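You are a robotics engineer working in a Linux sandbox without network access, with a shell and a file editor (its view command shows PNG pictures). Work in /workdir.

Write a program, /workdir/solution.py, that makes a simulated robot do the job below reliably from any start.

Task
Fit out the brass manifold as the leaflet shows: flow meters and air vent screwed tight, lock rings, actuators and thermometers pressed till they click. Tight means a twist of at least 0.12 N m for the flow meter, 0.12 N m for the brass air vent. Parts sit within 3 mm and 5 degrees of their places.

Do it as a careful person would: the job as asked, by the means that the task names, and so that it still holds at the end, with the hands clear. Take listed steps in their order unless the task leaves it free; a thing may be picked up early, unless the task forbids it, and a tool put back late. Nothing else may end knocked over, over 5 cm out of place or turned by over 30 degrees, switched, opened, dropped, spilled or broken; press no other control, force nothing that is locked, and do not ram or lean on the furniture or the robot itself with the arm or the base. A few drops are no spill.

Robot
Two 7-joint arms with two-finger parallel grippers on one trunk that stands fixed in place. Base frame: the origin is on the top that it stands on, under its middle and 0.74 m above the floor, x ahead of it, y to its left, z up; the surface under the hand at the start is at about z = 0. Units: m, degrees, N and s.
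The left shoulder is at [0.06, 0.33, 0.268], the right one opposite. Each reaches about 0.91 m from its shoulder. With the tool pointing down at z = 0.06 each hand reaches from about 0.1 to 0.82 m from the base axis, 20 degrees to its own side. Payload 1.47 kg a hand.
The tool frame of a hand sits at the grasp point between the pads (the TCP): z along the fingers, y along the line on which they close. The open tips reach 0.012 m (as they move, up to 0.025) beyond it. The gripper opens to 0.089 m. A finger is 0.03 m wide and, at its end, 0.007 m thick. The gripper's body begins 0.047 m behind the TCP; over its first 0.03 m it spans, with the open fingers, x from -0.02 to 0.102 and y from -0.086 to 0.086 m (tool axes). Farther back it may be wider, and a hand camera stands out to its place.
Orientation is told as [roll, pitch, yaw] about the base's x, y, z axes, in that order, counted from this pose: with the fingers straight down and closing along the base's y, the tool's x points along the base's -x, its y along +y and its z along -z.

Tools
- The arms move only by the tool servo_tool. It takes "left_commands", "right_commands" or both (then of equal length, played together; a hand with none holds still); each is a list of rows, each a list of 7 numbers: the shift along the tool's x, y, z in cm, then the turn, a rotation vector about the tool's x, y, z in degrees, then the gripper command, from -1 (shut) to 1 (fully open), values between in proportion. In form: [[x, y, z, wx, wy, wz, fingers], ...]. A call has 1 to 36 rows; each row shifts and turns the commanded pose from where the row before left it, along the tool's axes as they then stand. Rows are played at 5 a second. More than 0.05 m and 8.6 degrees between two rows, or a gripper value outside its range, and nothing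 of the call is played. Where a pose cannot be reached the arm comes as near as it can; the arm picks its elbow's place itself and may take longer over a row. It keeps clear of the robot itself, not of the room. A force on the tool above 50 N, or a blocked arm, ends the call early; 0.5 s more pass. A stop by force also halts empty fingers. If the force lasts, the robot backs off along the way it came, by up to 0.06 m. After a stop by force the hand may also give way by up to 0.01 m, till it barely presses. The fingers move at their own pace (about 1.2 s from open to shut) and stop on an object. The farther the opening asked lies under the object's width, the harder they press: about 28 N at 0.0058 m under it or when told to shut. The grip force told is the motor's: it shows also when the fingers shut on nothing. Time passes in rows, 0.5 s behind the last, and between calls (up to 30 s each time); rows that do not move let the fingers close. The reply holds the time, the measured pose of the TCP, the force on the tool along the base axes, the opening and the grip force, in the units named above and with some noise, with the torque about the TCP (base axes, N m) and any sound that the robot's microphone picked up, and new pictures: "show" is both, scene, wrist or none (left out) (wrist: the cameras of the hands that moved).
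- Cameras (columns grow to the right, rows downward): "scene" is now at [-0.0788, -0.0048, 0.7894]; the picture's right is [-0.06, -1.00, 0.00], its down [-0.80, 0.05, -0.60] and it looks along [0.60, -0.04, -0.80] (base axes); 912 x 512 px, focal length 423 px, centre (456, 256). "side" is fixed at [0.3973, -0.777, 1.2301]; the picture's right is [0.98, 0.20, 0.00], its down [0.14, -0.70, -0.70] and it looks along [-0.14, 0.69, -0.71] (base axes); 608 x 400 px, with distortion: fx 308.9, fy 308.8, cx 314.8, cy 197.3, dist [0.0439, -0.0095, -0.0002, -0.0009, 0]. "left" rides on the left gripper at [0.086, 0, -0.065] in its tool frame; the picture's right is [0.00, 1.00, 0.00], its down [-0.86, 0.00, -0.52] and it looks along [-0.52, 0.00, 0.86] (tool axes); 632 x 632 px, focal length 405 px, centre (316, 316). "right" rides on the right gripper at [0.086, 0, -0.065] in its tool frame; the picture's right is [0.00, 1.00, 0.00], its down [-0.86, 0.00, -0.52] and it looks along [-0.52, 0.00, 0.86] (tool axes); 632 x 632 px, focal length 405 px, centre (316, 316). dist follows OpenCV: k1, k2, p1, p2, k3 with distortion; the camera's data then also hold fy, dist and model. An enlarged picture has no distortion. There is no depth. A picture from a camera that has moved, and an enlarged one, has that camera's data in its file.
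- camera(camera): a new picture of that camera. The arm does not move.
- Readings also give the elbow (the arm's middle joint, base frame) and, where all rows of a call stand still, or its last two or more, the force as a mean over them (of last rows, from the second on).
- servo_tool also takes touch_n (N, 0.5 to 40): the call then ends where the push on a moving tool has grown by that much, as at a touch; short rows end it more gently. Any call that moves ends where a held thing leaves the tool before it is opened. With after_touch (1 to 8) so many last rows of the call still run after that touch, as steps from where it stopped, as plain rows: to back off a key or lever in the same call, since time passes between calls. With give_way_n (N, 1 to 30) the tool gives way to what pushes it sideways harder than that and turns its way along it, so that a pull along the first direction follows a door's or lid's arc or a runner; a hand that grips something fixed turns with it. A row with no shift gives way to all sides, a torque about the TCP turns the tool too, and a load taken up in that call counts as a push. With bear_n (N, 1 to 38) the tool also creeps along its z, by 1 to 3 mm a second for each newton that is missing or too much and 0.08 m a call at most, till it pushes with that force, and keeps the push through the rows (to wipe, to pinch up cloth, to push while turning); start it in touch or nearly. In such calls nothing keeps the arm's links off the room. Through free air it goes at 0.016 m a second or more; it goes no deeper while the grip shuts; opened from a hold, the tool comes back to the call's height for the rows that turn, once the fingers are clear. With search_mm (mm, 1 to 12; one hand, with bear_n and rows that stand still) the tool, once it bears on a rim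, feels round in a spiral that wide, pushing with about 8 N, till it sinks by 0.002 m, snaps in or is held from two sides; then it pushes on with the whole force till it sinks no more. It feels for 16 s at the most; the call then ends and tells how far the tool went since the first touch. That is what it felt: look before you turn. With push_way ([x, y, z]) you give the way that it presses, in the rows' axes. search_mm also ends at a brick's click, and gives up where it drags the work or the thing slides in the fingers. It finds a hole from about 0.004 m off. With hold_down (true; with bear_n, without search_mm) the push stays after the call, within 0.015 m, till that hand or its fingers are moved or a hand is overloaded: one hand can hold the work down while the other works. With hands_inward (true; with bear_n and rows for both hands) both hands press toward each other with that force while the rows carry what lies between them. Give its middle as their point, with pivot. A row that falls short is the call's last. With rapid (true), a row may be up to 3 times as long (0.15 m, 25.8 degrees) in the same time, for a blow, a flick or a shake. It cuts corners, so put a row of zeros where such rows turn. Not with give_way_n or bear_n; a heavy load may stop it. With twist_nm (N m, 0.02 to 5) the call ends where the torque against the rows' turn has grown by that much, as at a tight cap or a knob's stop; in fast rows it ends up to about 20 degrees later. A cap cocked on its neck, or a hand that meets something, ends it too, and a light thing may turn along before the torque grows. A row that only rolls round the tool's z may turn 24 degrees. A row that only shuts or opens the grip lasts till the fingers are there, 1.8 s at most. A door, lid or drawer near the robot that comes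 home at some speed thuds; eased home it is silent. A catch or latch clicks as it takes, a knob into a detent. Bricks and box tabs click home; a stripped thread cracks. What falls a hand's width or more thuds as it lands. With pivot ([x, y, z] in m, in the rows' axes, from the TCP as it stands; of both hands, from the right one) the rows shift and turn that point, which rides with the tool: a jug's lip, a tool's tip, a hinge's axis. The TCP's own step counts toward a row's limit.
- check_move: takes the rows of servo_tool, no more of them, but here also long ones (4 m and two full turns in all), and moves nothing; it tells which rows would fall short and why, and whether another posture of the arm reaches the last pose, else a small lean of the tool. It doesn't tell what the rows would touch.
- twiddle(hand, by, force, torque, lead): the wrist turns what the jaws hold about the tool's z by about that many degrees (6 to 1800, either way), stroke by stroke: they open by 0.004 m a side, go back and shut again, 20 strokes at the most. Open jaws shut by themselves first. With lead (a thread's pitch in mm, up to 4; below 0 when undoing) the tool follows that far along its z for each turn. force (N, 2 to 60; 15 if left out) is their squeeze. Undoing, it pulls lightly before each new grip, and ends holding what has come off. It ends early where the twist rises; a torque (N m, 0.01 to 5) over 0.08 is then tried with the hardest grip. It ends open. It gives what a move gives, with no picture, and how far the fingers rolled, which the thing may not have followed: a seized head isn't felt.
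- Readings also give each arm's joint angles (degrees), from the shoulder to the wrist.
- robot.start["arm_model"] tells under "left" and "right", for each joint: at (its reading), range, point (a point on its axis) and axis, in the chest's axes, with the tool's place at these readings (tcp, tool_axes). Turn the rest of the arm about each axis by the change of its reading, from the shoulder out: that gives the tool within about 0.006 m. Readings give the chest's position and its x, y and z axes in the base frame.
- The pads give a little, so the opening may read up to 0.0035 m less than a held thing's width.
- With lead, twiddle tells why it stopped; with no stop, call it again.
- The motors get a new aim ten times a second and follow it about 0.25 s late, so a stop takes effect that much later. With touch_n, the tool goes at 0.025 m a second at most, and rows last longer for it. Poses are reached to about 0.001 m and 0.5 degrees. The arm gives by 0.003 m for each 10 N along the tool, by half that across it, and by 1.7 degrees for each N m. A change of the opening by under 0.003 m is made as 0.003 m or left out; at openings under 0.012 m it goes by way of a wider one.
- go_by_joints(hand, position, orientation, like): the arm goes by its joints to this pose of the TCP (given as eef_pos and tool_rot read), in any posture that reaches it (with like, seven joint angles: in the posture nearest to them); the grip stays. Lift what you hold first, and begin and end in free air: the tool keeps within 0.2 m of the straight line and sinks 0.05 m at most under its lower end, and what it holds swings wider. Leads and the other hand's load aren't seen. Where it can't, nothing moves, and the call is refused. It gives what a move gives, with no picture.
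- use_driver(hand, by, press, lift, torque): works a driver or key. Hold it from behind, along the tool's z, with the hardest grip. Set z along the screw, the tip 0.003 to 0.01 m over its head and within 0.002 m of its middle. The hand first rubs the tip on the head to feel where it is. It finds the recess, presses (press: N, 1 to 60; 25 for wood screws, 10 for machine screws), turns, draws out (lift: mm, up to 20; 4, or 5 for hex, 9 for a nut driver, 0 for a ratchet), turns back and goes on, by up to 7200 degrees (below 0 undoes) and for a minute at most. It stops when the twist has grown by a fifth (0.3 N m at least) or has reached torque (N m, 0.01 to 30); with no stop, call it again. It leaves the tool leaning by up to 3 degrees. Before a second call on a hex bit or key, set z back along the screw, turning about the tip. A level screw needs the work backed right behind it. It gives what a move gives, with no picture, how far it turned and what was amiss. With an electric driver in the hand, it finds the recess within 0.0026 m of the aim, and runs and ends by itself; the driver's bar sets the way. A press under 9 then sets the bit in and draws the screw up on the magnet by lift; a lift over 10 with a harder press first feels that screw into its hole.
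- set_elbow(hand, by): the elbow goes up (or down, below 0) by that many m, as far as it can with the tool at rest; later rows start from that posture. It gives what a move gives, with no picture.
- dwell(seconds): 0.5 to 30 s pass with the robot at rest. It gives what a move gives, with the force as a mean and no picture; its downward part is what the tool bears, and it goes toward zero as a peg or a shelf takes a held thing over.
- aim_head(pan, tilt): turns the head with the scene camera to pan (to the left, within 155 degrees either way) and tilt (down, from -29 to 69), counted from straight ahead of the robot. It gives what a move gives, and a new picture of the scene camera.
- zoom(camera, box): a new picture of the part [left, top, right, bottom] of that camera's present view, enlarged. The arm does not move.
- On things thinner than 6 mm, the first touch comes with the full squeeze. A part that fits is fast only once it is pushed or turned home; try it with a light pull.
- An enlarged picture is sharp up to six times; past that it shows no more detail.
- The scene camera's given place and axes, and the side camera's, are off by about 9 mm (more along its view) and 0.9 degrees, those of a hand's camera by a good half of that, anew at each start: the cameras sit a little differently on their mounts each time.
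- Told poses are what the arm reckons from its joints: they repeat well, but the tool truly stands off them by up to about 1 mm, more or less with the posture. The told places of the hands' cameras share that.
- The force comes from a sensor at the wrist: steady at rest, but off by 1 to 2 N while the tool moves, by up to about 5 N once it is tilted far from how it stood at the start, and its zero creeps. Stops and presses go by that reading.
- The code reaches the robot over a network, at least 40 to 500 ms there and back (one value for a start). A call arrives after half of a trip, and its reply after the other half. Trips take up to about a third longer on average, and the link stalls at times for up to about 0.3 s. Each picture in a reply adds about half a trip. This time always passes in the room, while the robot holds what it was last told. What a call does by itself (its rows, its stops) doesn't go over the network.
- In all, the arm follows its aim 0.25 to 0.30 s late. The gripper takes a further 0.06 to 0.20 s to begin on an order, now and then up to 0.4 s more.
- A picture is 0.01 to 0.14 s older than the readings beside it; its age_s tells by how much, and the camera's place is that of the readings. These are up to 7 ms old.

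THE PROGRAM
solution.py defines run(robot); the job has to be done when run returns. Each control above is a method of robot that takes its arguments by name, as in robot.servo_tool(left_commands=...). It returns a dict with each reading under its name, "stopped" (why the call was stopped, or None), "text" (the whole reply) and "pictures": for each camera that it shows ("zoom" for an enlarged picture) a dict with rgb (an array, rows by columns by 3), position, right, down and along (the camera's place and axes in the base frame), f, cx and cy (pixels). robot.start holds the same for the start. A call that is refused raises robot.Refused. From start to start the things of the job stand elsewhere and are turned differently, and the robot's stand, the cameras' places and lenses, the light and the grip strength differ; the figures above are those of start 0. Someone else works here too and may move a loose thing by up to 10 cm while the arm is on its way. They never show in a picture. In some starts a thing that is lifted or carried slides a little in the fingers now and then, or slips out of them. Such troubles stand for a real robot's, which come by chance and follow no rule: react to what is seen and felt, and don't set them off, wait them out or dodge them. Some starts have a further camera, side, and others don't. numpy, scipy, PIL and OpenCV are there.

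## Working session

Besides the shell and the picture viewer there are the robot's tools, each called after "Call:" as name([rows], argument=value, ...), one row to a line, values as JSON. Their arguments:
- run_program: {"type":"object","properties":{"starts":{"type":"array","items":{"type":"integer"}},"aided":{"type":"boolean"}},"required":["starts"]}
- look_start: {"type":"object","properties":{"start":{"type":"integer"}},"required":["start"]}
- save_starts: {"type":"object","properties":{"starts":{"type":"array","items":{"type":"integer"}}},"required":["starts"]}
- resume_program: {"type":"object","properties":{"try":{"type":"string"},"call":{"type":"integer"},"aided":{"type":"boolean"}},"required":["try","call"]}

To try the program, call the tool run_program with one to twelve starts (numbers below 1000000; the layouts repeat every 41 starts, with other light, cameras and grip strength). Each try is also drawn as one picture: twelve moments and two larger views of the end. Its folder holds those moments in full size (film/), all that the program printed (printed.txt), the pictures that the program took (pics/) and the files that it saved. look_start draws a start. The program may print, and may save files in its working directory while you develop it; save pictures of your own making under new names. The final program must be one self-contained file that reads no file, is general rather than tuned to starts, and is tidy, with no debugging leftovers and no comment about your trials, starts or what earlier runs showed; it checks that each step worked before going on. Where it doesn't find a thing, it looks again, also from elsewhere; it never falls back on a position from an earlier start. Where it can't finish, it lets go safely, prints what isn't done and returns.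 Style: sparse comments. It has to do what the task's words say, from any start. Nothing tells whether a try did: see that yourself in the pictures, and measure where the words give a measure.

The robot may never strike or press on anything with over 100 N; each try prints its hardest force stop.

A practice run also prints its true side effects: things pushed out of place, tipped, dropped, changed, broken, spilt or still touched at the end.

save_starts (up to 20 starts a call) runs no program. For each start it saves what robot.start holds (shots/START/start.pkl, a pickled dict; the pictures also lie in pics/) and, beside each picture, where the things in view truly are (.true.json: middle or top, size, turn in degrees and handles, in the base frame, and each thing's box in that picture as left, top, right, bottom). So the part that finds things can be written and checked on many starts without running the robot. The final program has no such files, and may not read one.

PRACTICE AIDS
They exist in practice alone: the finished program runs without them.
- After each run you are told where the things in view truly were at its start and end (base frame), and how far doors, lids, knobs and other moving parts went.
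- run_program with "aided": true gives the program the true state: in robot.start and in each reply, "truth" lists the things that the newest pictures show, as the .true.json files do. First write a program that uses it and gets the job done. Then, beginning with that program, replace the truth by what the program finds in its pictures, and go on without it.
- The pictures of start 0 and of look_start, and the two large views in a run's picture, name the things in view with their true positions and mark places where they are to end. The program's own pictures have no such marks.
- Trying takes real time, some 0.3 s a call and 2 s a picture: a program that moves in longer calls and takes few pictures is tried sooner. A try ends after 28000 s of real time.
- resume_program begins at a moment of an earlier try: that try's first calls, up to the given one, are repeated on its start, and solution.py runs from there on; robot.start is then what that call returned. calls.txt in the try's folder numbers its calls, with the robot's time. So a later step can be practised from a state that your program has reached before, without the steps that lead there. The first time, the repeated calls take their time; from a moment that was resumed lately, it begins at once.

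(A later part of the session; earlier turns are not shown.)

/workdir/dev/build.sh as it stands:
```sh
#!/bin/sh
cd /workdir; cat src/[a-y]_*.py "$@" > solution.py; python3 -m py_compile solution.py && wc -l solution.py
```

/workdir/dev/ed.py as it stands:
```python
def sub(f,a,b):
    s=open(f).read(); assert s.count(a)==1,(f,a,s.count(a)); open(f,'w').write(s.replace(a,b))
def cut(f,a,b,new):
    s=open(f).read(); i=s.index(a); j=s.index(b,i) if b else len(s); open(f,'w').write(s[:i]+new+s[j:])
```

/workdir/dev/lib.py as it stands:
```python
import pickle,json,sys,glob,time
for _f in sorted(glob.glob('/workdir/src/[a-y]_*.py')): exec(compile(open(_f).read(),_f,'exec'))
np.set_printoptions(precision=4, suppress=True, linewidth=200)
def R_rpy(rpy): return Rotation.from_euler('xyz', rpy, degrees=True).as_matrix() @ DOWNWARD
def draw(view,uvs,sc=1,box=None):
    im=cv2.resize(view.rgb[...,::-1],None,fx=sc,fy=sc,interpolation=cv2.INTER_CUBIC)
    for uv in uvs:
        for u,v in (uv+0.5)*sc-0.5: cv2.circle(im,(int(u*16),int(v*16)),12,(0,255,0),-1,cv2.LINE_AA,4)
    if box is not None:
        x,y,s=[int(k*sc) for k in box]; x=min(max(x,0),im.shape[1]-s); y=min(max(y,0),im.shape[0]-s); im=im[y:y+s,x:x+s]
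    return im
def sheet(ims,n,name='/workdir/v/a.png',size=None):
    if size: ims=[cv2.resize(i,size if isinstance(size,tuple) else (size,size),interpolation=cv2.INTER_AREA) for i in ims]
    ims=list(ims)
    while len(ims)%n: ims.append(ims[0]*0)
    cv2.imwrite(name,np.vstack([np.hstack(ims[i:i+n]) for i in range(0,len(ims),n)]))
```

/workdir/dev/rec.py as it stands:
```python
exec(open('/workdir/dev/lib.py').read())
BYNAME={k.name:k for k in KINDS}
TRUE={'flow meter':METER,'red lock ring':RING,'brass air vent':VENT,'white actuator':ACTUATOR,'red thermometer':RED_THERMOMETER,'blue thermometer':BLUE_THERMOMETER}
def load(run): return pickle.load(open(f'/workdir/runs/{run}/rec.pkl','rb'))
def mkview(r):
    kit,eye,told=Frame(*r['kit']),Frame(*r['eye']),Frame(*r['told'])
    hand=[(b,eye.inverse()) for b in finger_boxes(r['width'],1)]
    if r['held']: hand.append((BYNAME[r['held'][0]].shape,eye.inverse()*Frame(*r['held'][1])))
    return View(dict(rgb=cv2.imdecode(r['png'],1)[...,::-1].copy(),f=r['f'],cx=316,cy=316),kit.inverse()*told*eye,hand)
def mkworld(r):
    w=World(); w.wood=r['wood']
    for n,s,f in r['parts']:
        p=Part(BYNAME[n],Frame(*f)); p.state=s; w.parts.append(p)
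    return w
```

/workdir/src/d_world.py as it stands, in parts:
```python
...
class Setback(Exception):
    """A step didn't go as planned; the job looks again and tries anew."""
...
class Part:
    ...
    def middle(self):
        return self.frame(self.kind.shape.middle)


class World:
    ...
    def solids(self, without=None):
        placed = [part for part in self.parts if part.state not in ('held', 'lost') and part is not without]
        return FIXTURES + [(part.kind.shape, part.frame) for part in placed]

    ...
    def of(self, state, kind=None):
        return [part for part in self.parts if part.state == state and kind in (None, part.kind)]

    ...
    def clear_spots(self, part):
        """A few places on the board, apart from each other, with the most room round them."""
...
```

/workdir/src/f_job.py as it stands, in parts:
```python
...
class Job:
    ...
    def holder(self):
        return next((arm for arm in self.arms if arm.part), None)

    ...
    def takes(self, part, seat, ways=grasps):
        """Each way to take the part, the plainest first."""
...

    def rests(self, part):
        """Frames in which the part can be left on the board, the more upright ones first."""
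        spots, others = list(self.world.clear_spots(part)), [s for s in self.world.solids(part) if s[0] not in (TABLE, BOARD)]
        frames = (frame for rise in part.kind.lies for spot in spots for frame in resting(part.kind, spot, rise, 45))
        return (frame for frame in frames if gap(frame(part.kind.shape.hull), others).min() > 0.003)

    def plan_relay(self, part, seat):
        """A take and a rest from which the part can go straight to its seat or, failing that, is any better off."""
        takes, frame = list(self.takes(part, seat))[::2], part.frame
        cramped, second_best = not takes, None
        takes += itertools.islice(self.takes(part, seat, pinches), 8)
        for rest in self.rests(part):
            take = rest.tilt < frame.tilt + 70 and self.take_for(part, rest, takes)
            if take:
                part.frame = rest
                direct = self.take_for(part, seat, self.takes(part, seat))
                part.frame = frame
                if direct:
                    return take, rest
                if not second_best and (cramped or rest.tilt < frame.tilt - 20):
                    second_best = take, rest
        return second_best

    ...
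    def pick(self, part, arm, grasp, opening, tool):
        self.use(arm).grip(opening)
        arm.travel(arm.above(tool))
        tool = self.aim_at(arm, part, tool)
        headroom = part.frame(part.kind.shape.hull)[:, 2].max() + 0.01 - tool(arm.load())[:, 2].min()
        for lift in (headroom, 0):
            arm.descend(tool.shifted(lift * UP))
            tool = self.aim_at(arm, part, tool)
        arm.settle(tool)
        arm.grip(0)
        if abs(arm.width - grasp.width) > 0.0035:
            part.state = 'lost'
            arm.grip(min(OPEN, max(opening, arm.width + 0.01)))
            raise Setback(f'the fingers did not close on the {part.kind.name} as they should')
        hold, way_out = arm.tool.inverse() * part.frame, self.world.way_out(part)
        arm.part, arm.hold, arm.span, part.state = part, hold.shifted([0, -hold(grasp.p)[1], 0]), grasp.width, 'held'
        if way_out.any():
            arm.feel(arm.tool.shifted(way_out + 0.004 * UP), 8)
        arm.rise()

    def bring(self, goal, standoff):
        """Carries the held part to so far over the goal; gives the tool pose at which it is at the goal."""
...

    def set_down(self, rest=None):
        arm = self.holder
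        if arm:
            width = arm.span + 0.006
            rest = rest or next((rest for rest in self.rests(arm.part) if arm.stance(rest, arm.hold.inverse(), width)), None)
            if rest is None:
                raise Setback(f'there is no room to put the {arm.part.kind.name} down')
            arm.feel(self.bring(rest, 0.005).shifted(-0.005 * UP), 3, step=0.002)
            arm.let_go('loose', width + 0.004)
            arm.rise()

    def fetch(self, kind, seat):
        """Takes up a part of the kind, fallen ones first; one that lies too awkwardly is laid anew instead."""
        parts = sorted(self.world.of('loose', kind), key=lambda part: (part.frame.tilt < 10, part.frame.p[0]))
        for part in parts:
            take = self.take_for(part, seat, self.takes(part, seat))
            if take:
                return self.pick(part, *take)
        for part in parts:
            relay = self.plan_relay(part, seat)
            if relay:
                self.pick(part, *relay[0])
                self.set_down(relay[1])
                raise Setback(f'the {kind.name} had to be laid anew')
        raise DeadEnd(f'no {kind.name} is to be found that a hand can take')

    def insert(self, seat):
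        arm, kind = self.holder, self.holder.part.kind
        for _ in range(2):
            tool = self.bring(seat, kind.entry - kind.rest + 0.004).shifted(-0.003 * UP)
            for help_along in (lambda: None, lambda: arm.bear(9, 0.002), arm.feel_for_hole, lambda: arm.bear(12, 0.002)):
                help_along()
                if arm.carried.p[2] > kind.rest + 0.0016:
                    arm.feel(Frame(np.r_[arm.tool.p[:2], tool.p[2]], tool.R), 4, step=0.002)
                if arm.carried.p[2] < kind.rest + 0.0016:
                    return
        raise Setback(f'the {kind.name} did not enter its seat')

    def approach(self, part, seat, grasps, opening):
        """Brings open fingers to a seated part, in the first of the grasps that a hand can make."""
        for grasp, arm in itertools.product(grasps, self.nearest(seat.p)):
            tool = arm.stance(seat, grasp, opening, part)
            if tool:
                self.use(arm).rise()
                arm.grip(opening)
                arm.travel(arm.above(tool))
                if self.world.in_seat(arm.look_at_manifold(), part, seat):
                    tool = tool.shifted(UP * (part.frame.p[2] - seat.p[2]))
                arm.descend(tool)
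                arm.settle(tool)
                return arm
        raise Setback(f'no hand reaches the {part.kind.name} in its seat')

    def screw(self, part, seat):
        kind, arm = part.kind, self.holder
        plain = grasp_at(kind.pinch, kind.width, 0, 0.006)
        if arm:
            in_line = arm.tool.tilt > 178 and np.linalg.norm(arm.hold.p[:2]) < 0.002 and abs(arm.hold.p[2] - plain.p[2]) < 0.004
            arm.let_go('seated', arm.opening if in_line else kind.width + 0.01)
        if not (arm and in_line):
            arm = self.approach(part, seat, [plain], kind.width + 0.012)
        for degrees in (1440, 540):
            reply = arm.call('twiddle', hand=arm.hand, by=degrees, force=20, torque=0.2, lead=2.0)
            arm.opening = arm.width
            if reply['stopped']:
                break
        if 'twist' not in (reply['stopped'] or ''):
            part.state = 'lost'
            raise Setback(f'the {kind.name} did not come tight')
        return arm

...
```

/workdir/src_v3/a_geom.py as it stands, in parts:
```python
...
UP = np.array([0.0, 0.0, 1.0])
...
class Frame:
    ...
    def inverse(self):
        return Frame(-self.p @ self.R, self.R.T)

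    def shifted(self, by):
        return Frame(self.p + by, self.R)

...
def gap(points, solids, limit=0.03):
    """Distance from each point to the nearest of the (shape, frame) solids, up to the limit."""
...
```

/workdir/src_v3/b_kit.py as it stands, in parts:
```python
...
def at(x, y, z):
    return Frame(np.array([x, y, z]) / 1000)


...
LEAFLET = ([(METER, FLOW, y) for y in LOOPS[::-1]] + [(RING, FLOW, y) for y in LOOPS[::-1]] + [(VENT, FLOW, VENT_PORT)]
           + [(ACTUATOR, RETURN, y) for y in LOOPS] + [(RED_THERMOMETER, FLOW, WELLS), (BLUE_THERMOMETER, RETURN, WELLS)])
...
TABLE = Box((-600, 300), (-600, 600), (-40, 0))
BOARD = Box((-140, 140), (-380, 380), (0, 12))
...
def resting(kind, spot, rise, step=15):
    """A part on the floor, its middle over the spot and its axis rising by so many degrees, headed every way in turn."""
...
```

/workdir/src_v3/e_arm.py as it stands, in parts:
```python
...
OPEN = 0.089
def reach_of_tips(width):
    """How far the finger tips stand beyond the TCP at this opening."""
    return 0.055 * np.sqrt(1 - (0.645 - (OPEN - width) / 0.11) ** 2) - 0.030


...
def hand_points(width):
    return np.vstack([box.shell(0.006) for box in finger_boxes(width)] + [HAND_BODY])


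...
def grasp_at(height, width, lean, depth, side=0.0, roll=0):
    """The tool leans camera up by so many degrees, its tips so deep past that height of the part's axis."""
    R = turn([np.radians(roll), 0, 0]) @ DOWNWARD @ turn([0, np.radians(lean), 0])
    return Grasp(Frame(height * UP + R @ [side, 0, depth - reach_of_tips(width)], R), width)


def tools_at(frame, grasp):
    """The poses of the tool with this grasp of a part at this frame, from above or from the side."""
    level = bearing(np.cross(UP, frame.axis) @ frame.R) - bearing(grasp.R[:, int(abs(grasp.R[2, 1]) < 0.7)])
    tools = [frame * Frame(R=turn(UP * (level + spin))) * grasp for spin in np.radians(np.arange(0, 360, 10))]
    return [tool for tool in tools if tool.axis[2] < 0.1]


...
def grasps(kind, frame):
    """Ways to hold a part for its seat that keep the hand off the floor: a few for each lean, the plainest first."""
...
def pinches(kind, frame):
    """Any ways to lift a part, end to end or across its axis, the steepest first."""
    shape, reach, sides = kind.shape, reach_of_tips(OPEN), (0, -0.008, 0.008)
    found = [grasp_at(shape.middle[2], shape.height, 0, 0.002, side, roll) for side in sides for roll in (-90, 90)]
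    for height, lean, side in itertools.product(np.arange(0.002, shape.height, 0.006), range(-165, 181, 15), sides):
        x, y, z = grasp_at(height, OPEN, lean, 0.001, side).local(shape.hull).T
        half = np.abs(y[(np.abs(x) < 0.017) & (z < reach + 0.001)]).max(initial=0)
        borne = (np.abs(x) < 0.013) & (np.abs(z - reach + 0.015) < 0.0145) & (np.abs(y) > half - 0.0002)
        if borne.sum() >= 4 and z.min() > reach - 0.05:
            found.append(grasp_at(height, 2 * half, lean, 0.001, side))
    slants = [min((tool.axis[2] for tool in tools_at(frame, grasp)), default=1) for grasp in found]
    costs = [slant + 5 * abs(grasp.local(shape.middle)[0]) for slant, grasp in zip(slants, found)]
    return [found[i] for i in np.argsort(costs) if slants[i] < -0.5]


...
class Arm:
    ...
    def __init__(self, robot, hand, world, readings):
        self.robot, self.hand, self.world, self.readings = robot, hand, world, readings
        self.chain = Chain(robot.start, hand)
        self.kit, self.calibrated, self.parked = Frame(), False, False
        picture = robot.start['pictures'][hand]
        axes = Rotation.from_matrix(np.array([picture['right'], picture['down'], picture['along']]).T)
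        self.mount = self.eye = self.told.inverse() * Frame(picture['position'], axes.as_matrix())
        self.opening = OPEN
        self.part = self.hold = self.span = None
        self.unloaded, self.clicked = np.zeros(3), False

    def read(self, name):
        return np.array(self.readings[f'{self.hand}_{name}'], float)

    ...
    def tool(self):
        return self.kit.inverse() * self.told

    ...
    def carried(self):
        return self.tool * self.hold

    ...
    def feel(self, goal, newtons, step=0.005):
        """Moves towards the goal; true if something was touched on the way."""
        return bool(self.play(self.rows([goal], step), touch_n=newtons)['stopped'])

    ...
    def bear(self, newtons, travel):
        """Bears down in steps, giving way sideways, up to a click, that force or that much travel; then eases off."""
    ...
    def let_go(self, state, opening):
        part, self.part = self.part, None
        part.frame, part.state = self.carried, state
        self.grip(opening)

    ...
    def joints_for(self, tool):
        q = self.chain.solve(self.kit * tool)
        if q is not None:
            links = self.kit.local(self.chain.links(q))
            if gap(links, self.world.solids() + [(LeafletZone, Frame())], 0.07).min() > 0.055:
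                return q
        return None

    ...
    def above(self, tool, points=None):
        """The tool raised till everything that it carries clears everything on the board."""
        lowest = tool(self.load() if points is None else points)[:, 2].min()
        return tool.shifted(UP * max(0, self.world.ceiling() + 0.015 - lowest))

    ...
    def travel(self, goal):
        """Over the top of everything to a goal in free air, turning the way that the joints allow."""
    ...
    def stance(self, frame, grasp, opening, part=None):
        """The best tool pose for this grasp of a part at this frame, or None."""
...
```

```bash
cd /workdir; cat > dev/p5.py <<'E'
exec(open('/workdir/dev/rec.py').read())
class Rb: pass
rb=Rb(); rb.start=pickle.load(open('/workdir/shots/0/start.pkl','rb'))
def gd(k,g): return 'w%.0f %s'%(g.width*1000,'ends' if abs(g.R[2,1])>.7 else 'lean %.0f'%np.degrees(np.arctan2(g.R[2,0],-g.R[2,2])))
def case(n,f='/tmp/cases.pkl'):
    name,kit,parts,i=pickle.load(open(f,'rb'))[n]
    j=Job(rb)
    for a in j.arms: a.kit=Frame(*kit)
    j.world=mkworld(dict(wood=0,parts=parts))
    for a in j.arms: a.world=j.world
    part=j.world.parts[i]; k=part.kind
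    done=len(j.world.of('fast',k)); _,x,y=[s for s in LEAFLET if s[0] is k][done]
    return j,part,at(x,y,1000*k.rest)
E
cat > /tmp/t1.py <<'E'
exec(open('/workdir/dev/p5.py').read())
j,part,seat=case(2); k=part.kind
T=list(j.takes(part,seat)); print([(t.arm.hand[0],gd(k,t.grasp),round(t.tool.tilt)) for t in T])
print([gd(k,g) for g in grasps(k,part.frame)])
P=list(j.takes(part,seat,pinches)); print(sorted({(gd(k,t.grasp),round(t.tool.tilt)) for t in P}))
print([(s*1000).round() for s in j.world.clear_spots(part)])
E
cat > /tmp/t2.py <<'E'
exec(open('/workdir/dev/p5.py').read())
j,part,seat=case(4); k=part.kind
print(part.frame.p,part.frame.axis)
P=pinches(k,part.frame); print(len(P),[gd(k,g) for g in P][:20])
sol=j.world.solids(part)
for g in P:
    if abs(g.R[2,1])>.7:
        for op in (g.width+.01,g.width+.005):
            best=max(((gap(t(hand_points(round(op,3))),sol).min(),t) for t in tools_at(part.frame,g)),key=lambda x:x[0])
            t=best[1]; gs=[gap(t(hand_points(round(op,3))),[s]).min() for s in sol]
            print(gd(k,g),op,best[0],t.tilt,t.p,np.argmin(gs))
E
export OMP_NUM_THREADS=1; (timeout 550 python3 /tmp/t1.py & timeout 550 python3 /tmp/t2.py >/tmp/o2; wait; cat /tmp/o2)
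```

```text
[('l', 'w41 lean 135', 140), ('l', 'w41 lean 146', 152), ('l', 'w41 lean 158', 163), ('l', 'w41 lean 146', 152), ('l', 'w41 lean -135', 140), ('l', 'w41 lean 158', 163), ('l', 'w41 lean -146', 152), ('r', 'w41 lean -146', 141), ('l', 'w41 lean -158', 163), ('r', 'w41 lean -158', 152), ('l', 'w41 lean -146', 152), ('l', 'w41 lean -146', 141), ('r', 'w41 lean -146', 141), ('l', 'w41 lean 135', 140), ('l', 'w41 lean -158', 163), ('l', 'w41 lean -158', 152), ('r', 'w41 lean -158', 152), ('l', 'w41 lean -135', 140)]
['w41 lean 90', 'w41 lean 90', 'w41 lean -90', 'w41 lean 90', 'w41 lean 101', 'w41 lean -90', 'w41 lean 101', 'w41 lean -90', 'w41 lean 112', 'w41 lean -101', 'w41 lean 112', 'w41 lean -101', 'w41 lean 124', 'w41 lean -112', 'w41 lean 124', 'w41 lean -112', 'w41 lean -124', 'w41 lean 135', 'w41 lean -124', 'w41 lean 146', 'w41 lean 158', 'w41 lean 146', 'w41 lean -135', 'w41 lean 146', 'w41 lean 158', 'w41 lean -146', 'w41 lean 158', 'w41 lean 135', 'w41 lean -158', 'w41 lean -146', 'w41 lean -146', 'w41 lean 135', 'w41 lean -158', 'w41 lean -158', 'w41 lean -135', 'w41 lean -135']
[('w41 lean -135', 140), ('w41 lean -150', 145), ('w41 lean -150', 155), ('w41 lean -165', 160), ('w41 lean -165', 170), ('w41 lean 135', 140), ('w41 lean 150', 155), ('w41 lean 165', 170), ('w41 lean 180', 175), ('w8 lean -120', 117), ('w8 lean -120', 125), ('w8 lean -135', 130), ('w8 lean -135', 131), ('w8 lean -135', 132), ('w8 lean -150', 145), ('w8 lean -150', 147), ('w8 lean -150', 148), ('w8 lean -165', 160), ('w8 lean -165', 162), ('w8 lean -165', 169), ('w8 lean 120', 125), ('w8 lean 135', 134), ('w8 lean 135', 136), ('w8 lean 135', 140), ('w8 lean 150', 147), ('w8 lean 150', 149), ('w8 lean 150', 150), ('w8 lean 165', 161), ('w8 lean 165', 162), ('w8 lean 165', 163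), ('w8 lean 165', 164), ('w8 lean 165', 165), ('w8 lean 180', 175)]
[array([-70., 230.,  16.]), array([  0., 220.,  16.]), array([ 70., 220.,  16.]), array([ -70., -310.,   16.]), array([   0., -310.,   16.]), array([  70., -310.,   16.]), array([-90., 300.,  16.]), array([ -90., -180.,   16.]), array([ -10., -180.,   16.]), array([  90., -180.,   16.])]
[-0.0503 -0.1947  0.027 ] [ 0.9893 -0.1026 -0.1039]
410 ['w69 ends', 'w69 ends', 'w25 lean 90', 'w25 lean -90', 'w25 lean -90', 'w25 lean 90', 'w25 lean 105', 'w25 lean -105', 'w25 lean 105', 'w25 lean -105', 'w25 lean -90', 'w25 lean 90', 'w25 lean -90', 'w25 lean 90', 'w25 lean 105', 'w25 lean -105', 'w25 lean -105', 'w25 lean 105', 'w25 lean 90', 'w25 lean -90']
w69 ends 0.0793 -0.003962474881983858 168.37207761612956 [-0.014  -0.1955  0.0397] 3
w69 ends 0.0743 -0.005239403035694194 168.37207761612956 [-0.014  -0.1955  0.0397] 3
w69 ends 0.0793 -0.007108168284698402 174.03587754731367 [-0.0143 -0.1984  0.0399] 6
w69 ends 0.0743 -0.007773921605365192 168.37207761612956 [-0.0146 -0.2013  0.0397] 3
w69 ends 0.0793 -0.0025624041835094757 159.16461822239867 [-0.0143 -0.2002  0.0416] 7
w69 ends 0.0743 -0.0034066115373051382 159.16461822239867 [-0.0143 -0.2002  0.0416] 3
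w69 ends 0.0793 -0.0022637402699503817 159.1646182223987 [-0.0139 -0.1966  0.0416] 3
w69 ends 0.0743 -0.001457651206943078 159.1646182223987 [-0.0139 -0.1966  0.0416] 3
w69 ends 0.0793 -0.007108168284698402 174.03587754731367 [-0.0151 -0.2063  0.0399] 6
w69 ends 0.0743 -0.007926779374573142 174.03587754731367 [-0.0151 -0.2063  0.0399] 3
w69 ends 0.0793 -0.0005321332769885057 174.03587754731367 [-0.0135 -0.1904  0.0399] 3
w69 ends 0.0743 -0.0002587580058105998 174.03587754731367 [-0.0135 -0.1904  0.0399] 3
```

```bash
cd /workdir; cat > /tmp/t1.py <<'E'
exec(open('/workdir/dev/p5.py').read())
j,part,seat=case(2); k=part.kind
T=list(j.takes(part,seat))
sol=j.world.solids(part)
for rise in (47,0):
  for rest in list(resting(k,np.array([0,.22,.016]),rise,90)):
    t=T[0]
    tools=tools_at(rest,t.grasp)
    gs=[(round(x.tilt),round(1000*gap(x(hand_points(0.047)),sol).min(),1), t.arm.joints_for(x) is not None) for x in tools]
    print(rise,rest.p*1000,rest.axis,sorted(gs,key=lambda g:-g[0])[:4], t.arm.stance(rest,t.grasp,0.047,part) is not None)
R=list(j.rests(part)); print(len(R),collections.Counter(round(r.tilt) for r in R))
E
export OMP_NUM_THREADS=1; timeout 550 python3 /tmp/t1.py
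```

```text
47 [-11.0825 220.      14.5694] [0.682  0.     0.7314] [(88, np.float64(-19.9), False), (88, np.float64(-16.5), False), (88, np.float64(-19.9), False), (86, np.float64(-20.0), False)] False
47 [ -0.     208.9175  14.5694] [0.     0.682  0.7314] [(88, np.float64(-19.9), False), (88, np.float64(-16.5), False), (88, np.float64(-19.9), False), (86, np.float64(-20.0), False)] False
47 [ 11.0825 220.      14.5694] [-0.682   0.      0.7314] [(88, np.float64(-19.9), False), (88, np.float64(-16.5), False), (88, np.float64(-19.9), False), (86, np.float64(-20.0), False)] False
47 [  0.     231.0825  14.5694] [-0.     -0.682   0.7314] [(88, np.float64(-19.9), False), (88, np.float64(-18.1), False), (88, np.float64(-19.9), False), (86, np.float64(-20.0), False)] False
0 [-16.25   220.      32.3331] [1. 0. 0.] [(135, np.float64(-0.7), False), (134, np.float64(-5.7), False), (134, np.float64(-5.7), False), (132, np.float64(-5.8), False)] False
0 [ -0.     203.75    32.3331] [0. 1. 0.] [(135, np.float64(-13.7), True), (134, np.float64(-13.3), False), (134, np.float64(-13.3), True), (132, np.float64(-14.2), False)] False
0 [ 16.25   220.      32.3331] [-1.  0.  0.] [(135, np.float64(-0.7), False), (134, np.float64(-5.7), False), (134, np.float64(-5.7), False), (132, np.float64(-10.4), True)] False
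0 [  0.     236.25    32.3331] [-0. -1.  0.] [(135, np.float64(-0.7), True), (134, np.float64(-5.7), True), (134, np.float64(-5.7), False), (132, np.float64(-5.8), True)] False
162 Counter({90: 77, 43: 76, 180: 9})
```

```bash
cd /workdir; cat > /tmp/e.py <<'E'
exec(open('/workdir/dev/ed.py').read())
A,J,W='src/e_arm.py','src/f_job.py','src/d_world.py'
sub(A,"""    shape, reach, sides = kind.shape, reach_of_tips(OPEN), (0, -0.008, 0.008)
    found = [grasp_at(shape.middle[2], shape.height, 0, 0.002, side, roll) for side in sides for roll in (-90, 90)]
    for height, lean, side in itertools.product(np.arange(0.002, shape.height, 0.006), range(-165, 181, 15), sides):
""","""    shape, reach, sides = kind.shape, reach_of_tips(OPEN), (0, -0.008, 0.008, -0.012, 0.012)
    found = [grasp_at(shape.middle[2], shape.height, 0, 0.002, side, roll) for side in sides for roll in (-90, 90)]
    for height, lean, side in itertools.product(np.arange(0.002, shape.height, 0.006), range(-165, 181, 15), sides[:3]):
""")
sub(A,"self.part = self.hold = self.span = None","self.part = self.hold = self.span = self.taken_at = None")
cut(J,"    def rests(self, part):","    def plan_relay(",'''    def rests(self, part):
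        """Frames just over the board from which the part can be let go, the more upright ones first."""
        spots = list(itertools.islice(self.world.clear_spots(part), 6))
        others = [solid for solid in self.world.solids(part) if solid[0] not in (TABLE, BOARD)]
        frames = (frame for rise in part.kind.lies for spot in spots for frame in resting(part.kind, spot, rise, 45))
        return (frame.shifted(0.0022 * UP) for frame in frames if gap(frame(part.kind.shape.hull), others).min() > 0.003)

''')
sub(J,"""arm.part, arm.hold, arm.span, part.state = part, hold.shifted([0, -hold(grasp.p)[1], 0]), grasp.width, 'held'
""","""arm.hold, arm.span, arm.taken_at = hold.shifted([0, -hold(grasp.p)[1], 0]), grasp.width, arm.tool
        arm.part, part.state = part, 'held'
""")
cut(J,"    def set_down(self, rest=None):","    def fetch(",'''    def set_down(self, rest=None):
        """Leaves a held part at the given rest, at any free one or else where it was taken."""
        arm = self.holder
        if not arm:
            return
        width = arm.span + 0.006
        rest = rest or next((rest for rest in self.rests(arm.part) if arm.stance(rest, arm.hold.inverse(), width)), None)
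        if rest:
            tool = self.bring(rest, 0.003)
        else:
            tool = arm.taken_at
            arm.travel(arm.above(tool))
        arm.feel(tool.shifted(-0.007 * UP), 3, step=0.002)
        arm.let_go('loose', width + 0.004)
        arm.rise()

''')
cut(J,"    def insert(self, seat):","    def approach(",'''    def insert(self, seat):
        """Lowers the held part into its seat; where it catches, it bears on it lightly and feels round for the way in."""
        arm, kind = self.holder, self.holder.part.kind

        def sinks(tool):
            if arm.carried.p[2] > kind.rest + 0.0016:
                arm.feel(Frame(np.r_[arm.tool.p[:2], tool.p[2] - 0.003], tool.R), 4, step=0.002)
            return arm.carried.p[2] < kind.rest + 0.0016

        for _ in range(2):
            tool = self.bring(seat, kind.entry - kind.rest + 0.004)
            if sinks(tool):
                return
            for coax in (lambda: arm.bear(9, 0.002), arm.feel_for_hole, lambda: arm.bear(12, 0.002)):
                coax()
                if sinks(tool):
                    return
        raise Setback(f'the {kind.name} did not enter its seat')

''')
cut(J,"    def screw(self, part, seat):","        for degrees in (1440",'''    def screw(self, part, seat):
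        """Turns the part tight, in a new grip from straight above unless it is held so already."""
        kind, arm = part.kind, self.holder
        plain = grasp_at(kind.pinch, kind.width, 0, 0.006)
        in_line = arm and arm.tool.tilt > 178 and np.linalg.norm(arm.hold.p[:2]) < 0.002 and abs(arm.hold.p[2] - plain.p[2]) < 0.004
        if arm:
            arm.let_go('seated', arm.opening if in_line else kind.width + 0.01)
        if not in_line:
            arm = self.approach(part, seat, [plain], kind.width + 0.012)
''')
E
python3 /tmp/e.py; export OMP_NUM_THREADS=1; (timeout 550 python3 dev/p3.py 0 2 4 0 & timeout 550 python3 dev/p3.py 1 1; wait)
```

```text
 0 1 flow meter [-57.  40. 109.] t89 head  105 DIRECT left w26 lean 45 [0. 0.] 1s
 2 36 blue therm [  9. 272.  29.] t175 head   80 RELAY left w41 lean 135 tool t140 [0. 0.] to t90 [-70. 246.  35.] 16s
 1 14 air vent   [-155.  -85.   25.] t114 head  176 RELAY left w38 lean -101 tool t164 [0. 0.] to t88 [-101. -310.   31.] 22s
 4 36 flow meter [ -16. -198.   23.] t96 head   -6 RELAY right w69 ends tool t159 [0. 0.] to t93 [-114.  276.   28.] 20s
```

```bash
cd /workdir; cp -r src src_v4; dev/build.sh dev/z_dev.py; ls runs | sed 's/.*start//' | sort -n | uniq | tr '\n' ' '
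```

```text
1593 solution.py
0 1 2 3 4 5 6 7 8 9 10 11 13 14 22 24 31 32 35 36 
```

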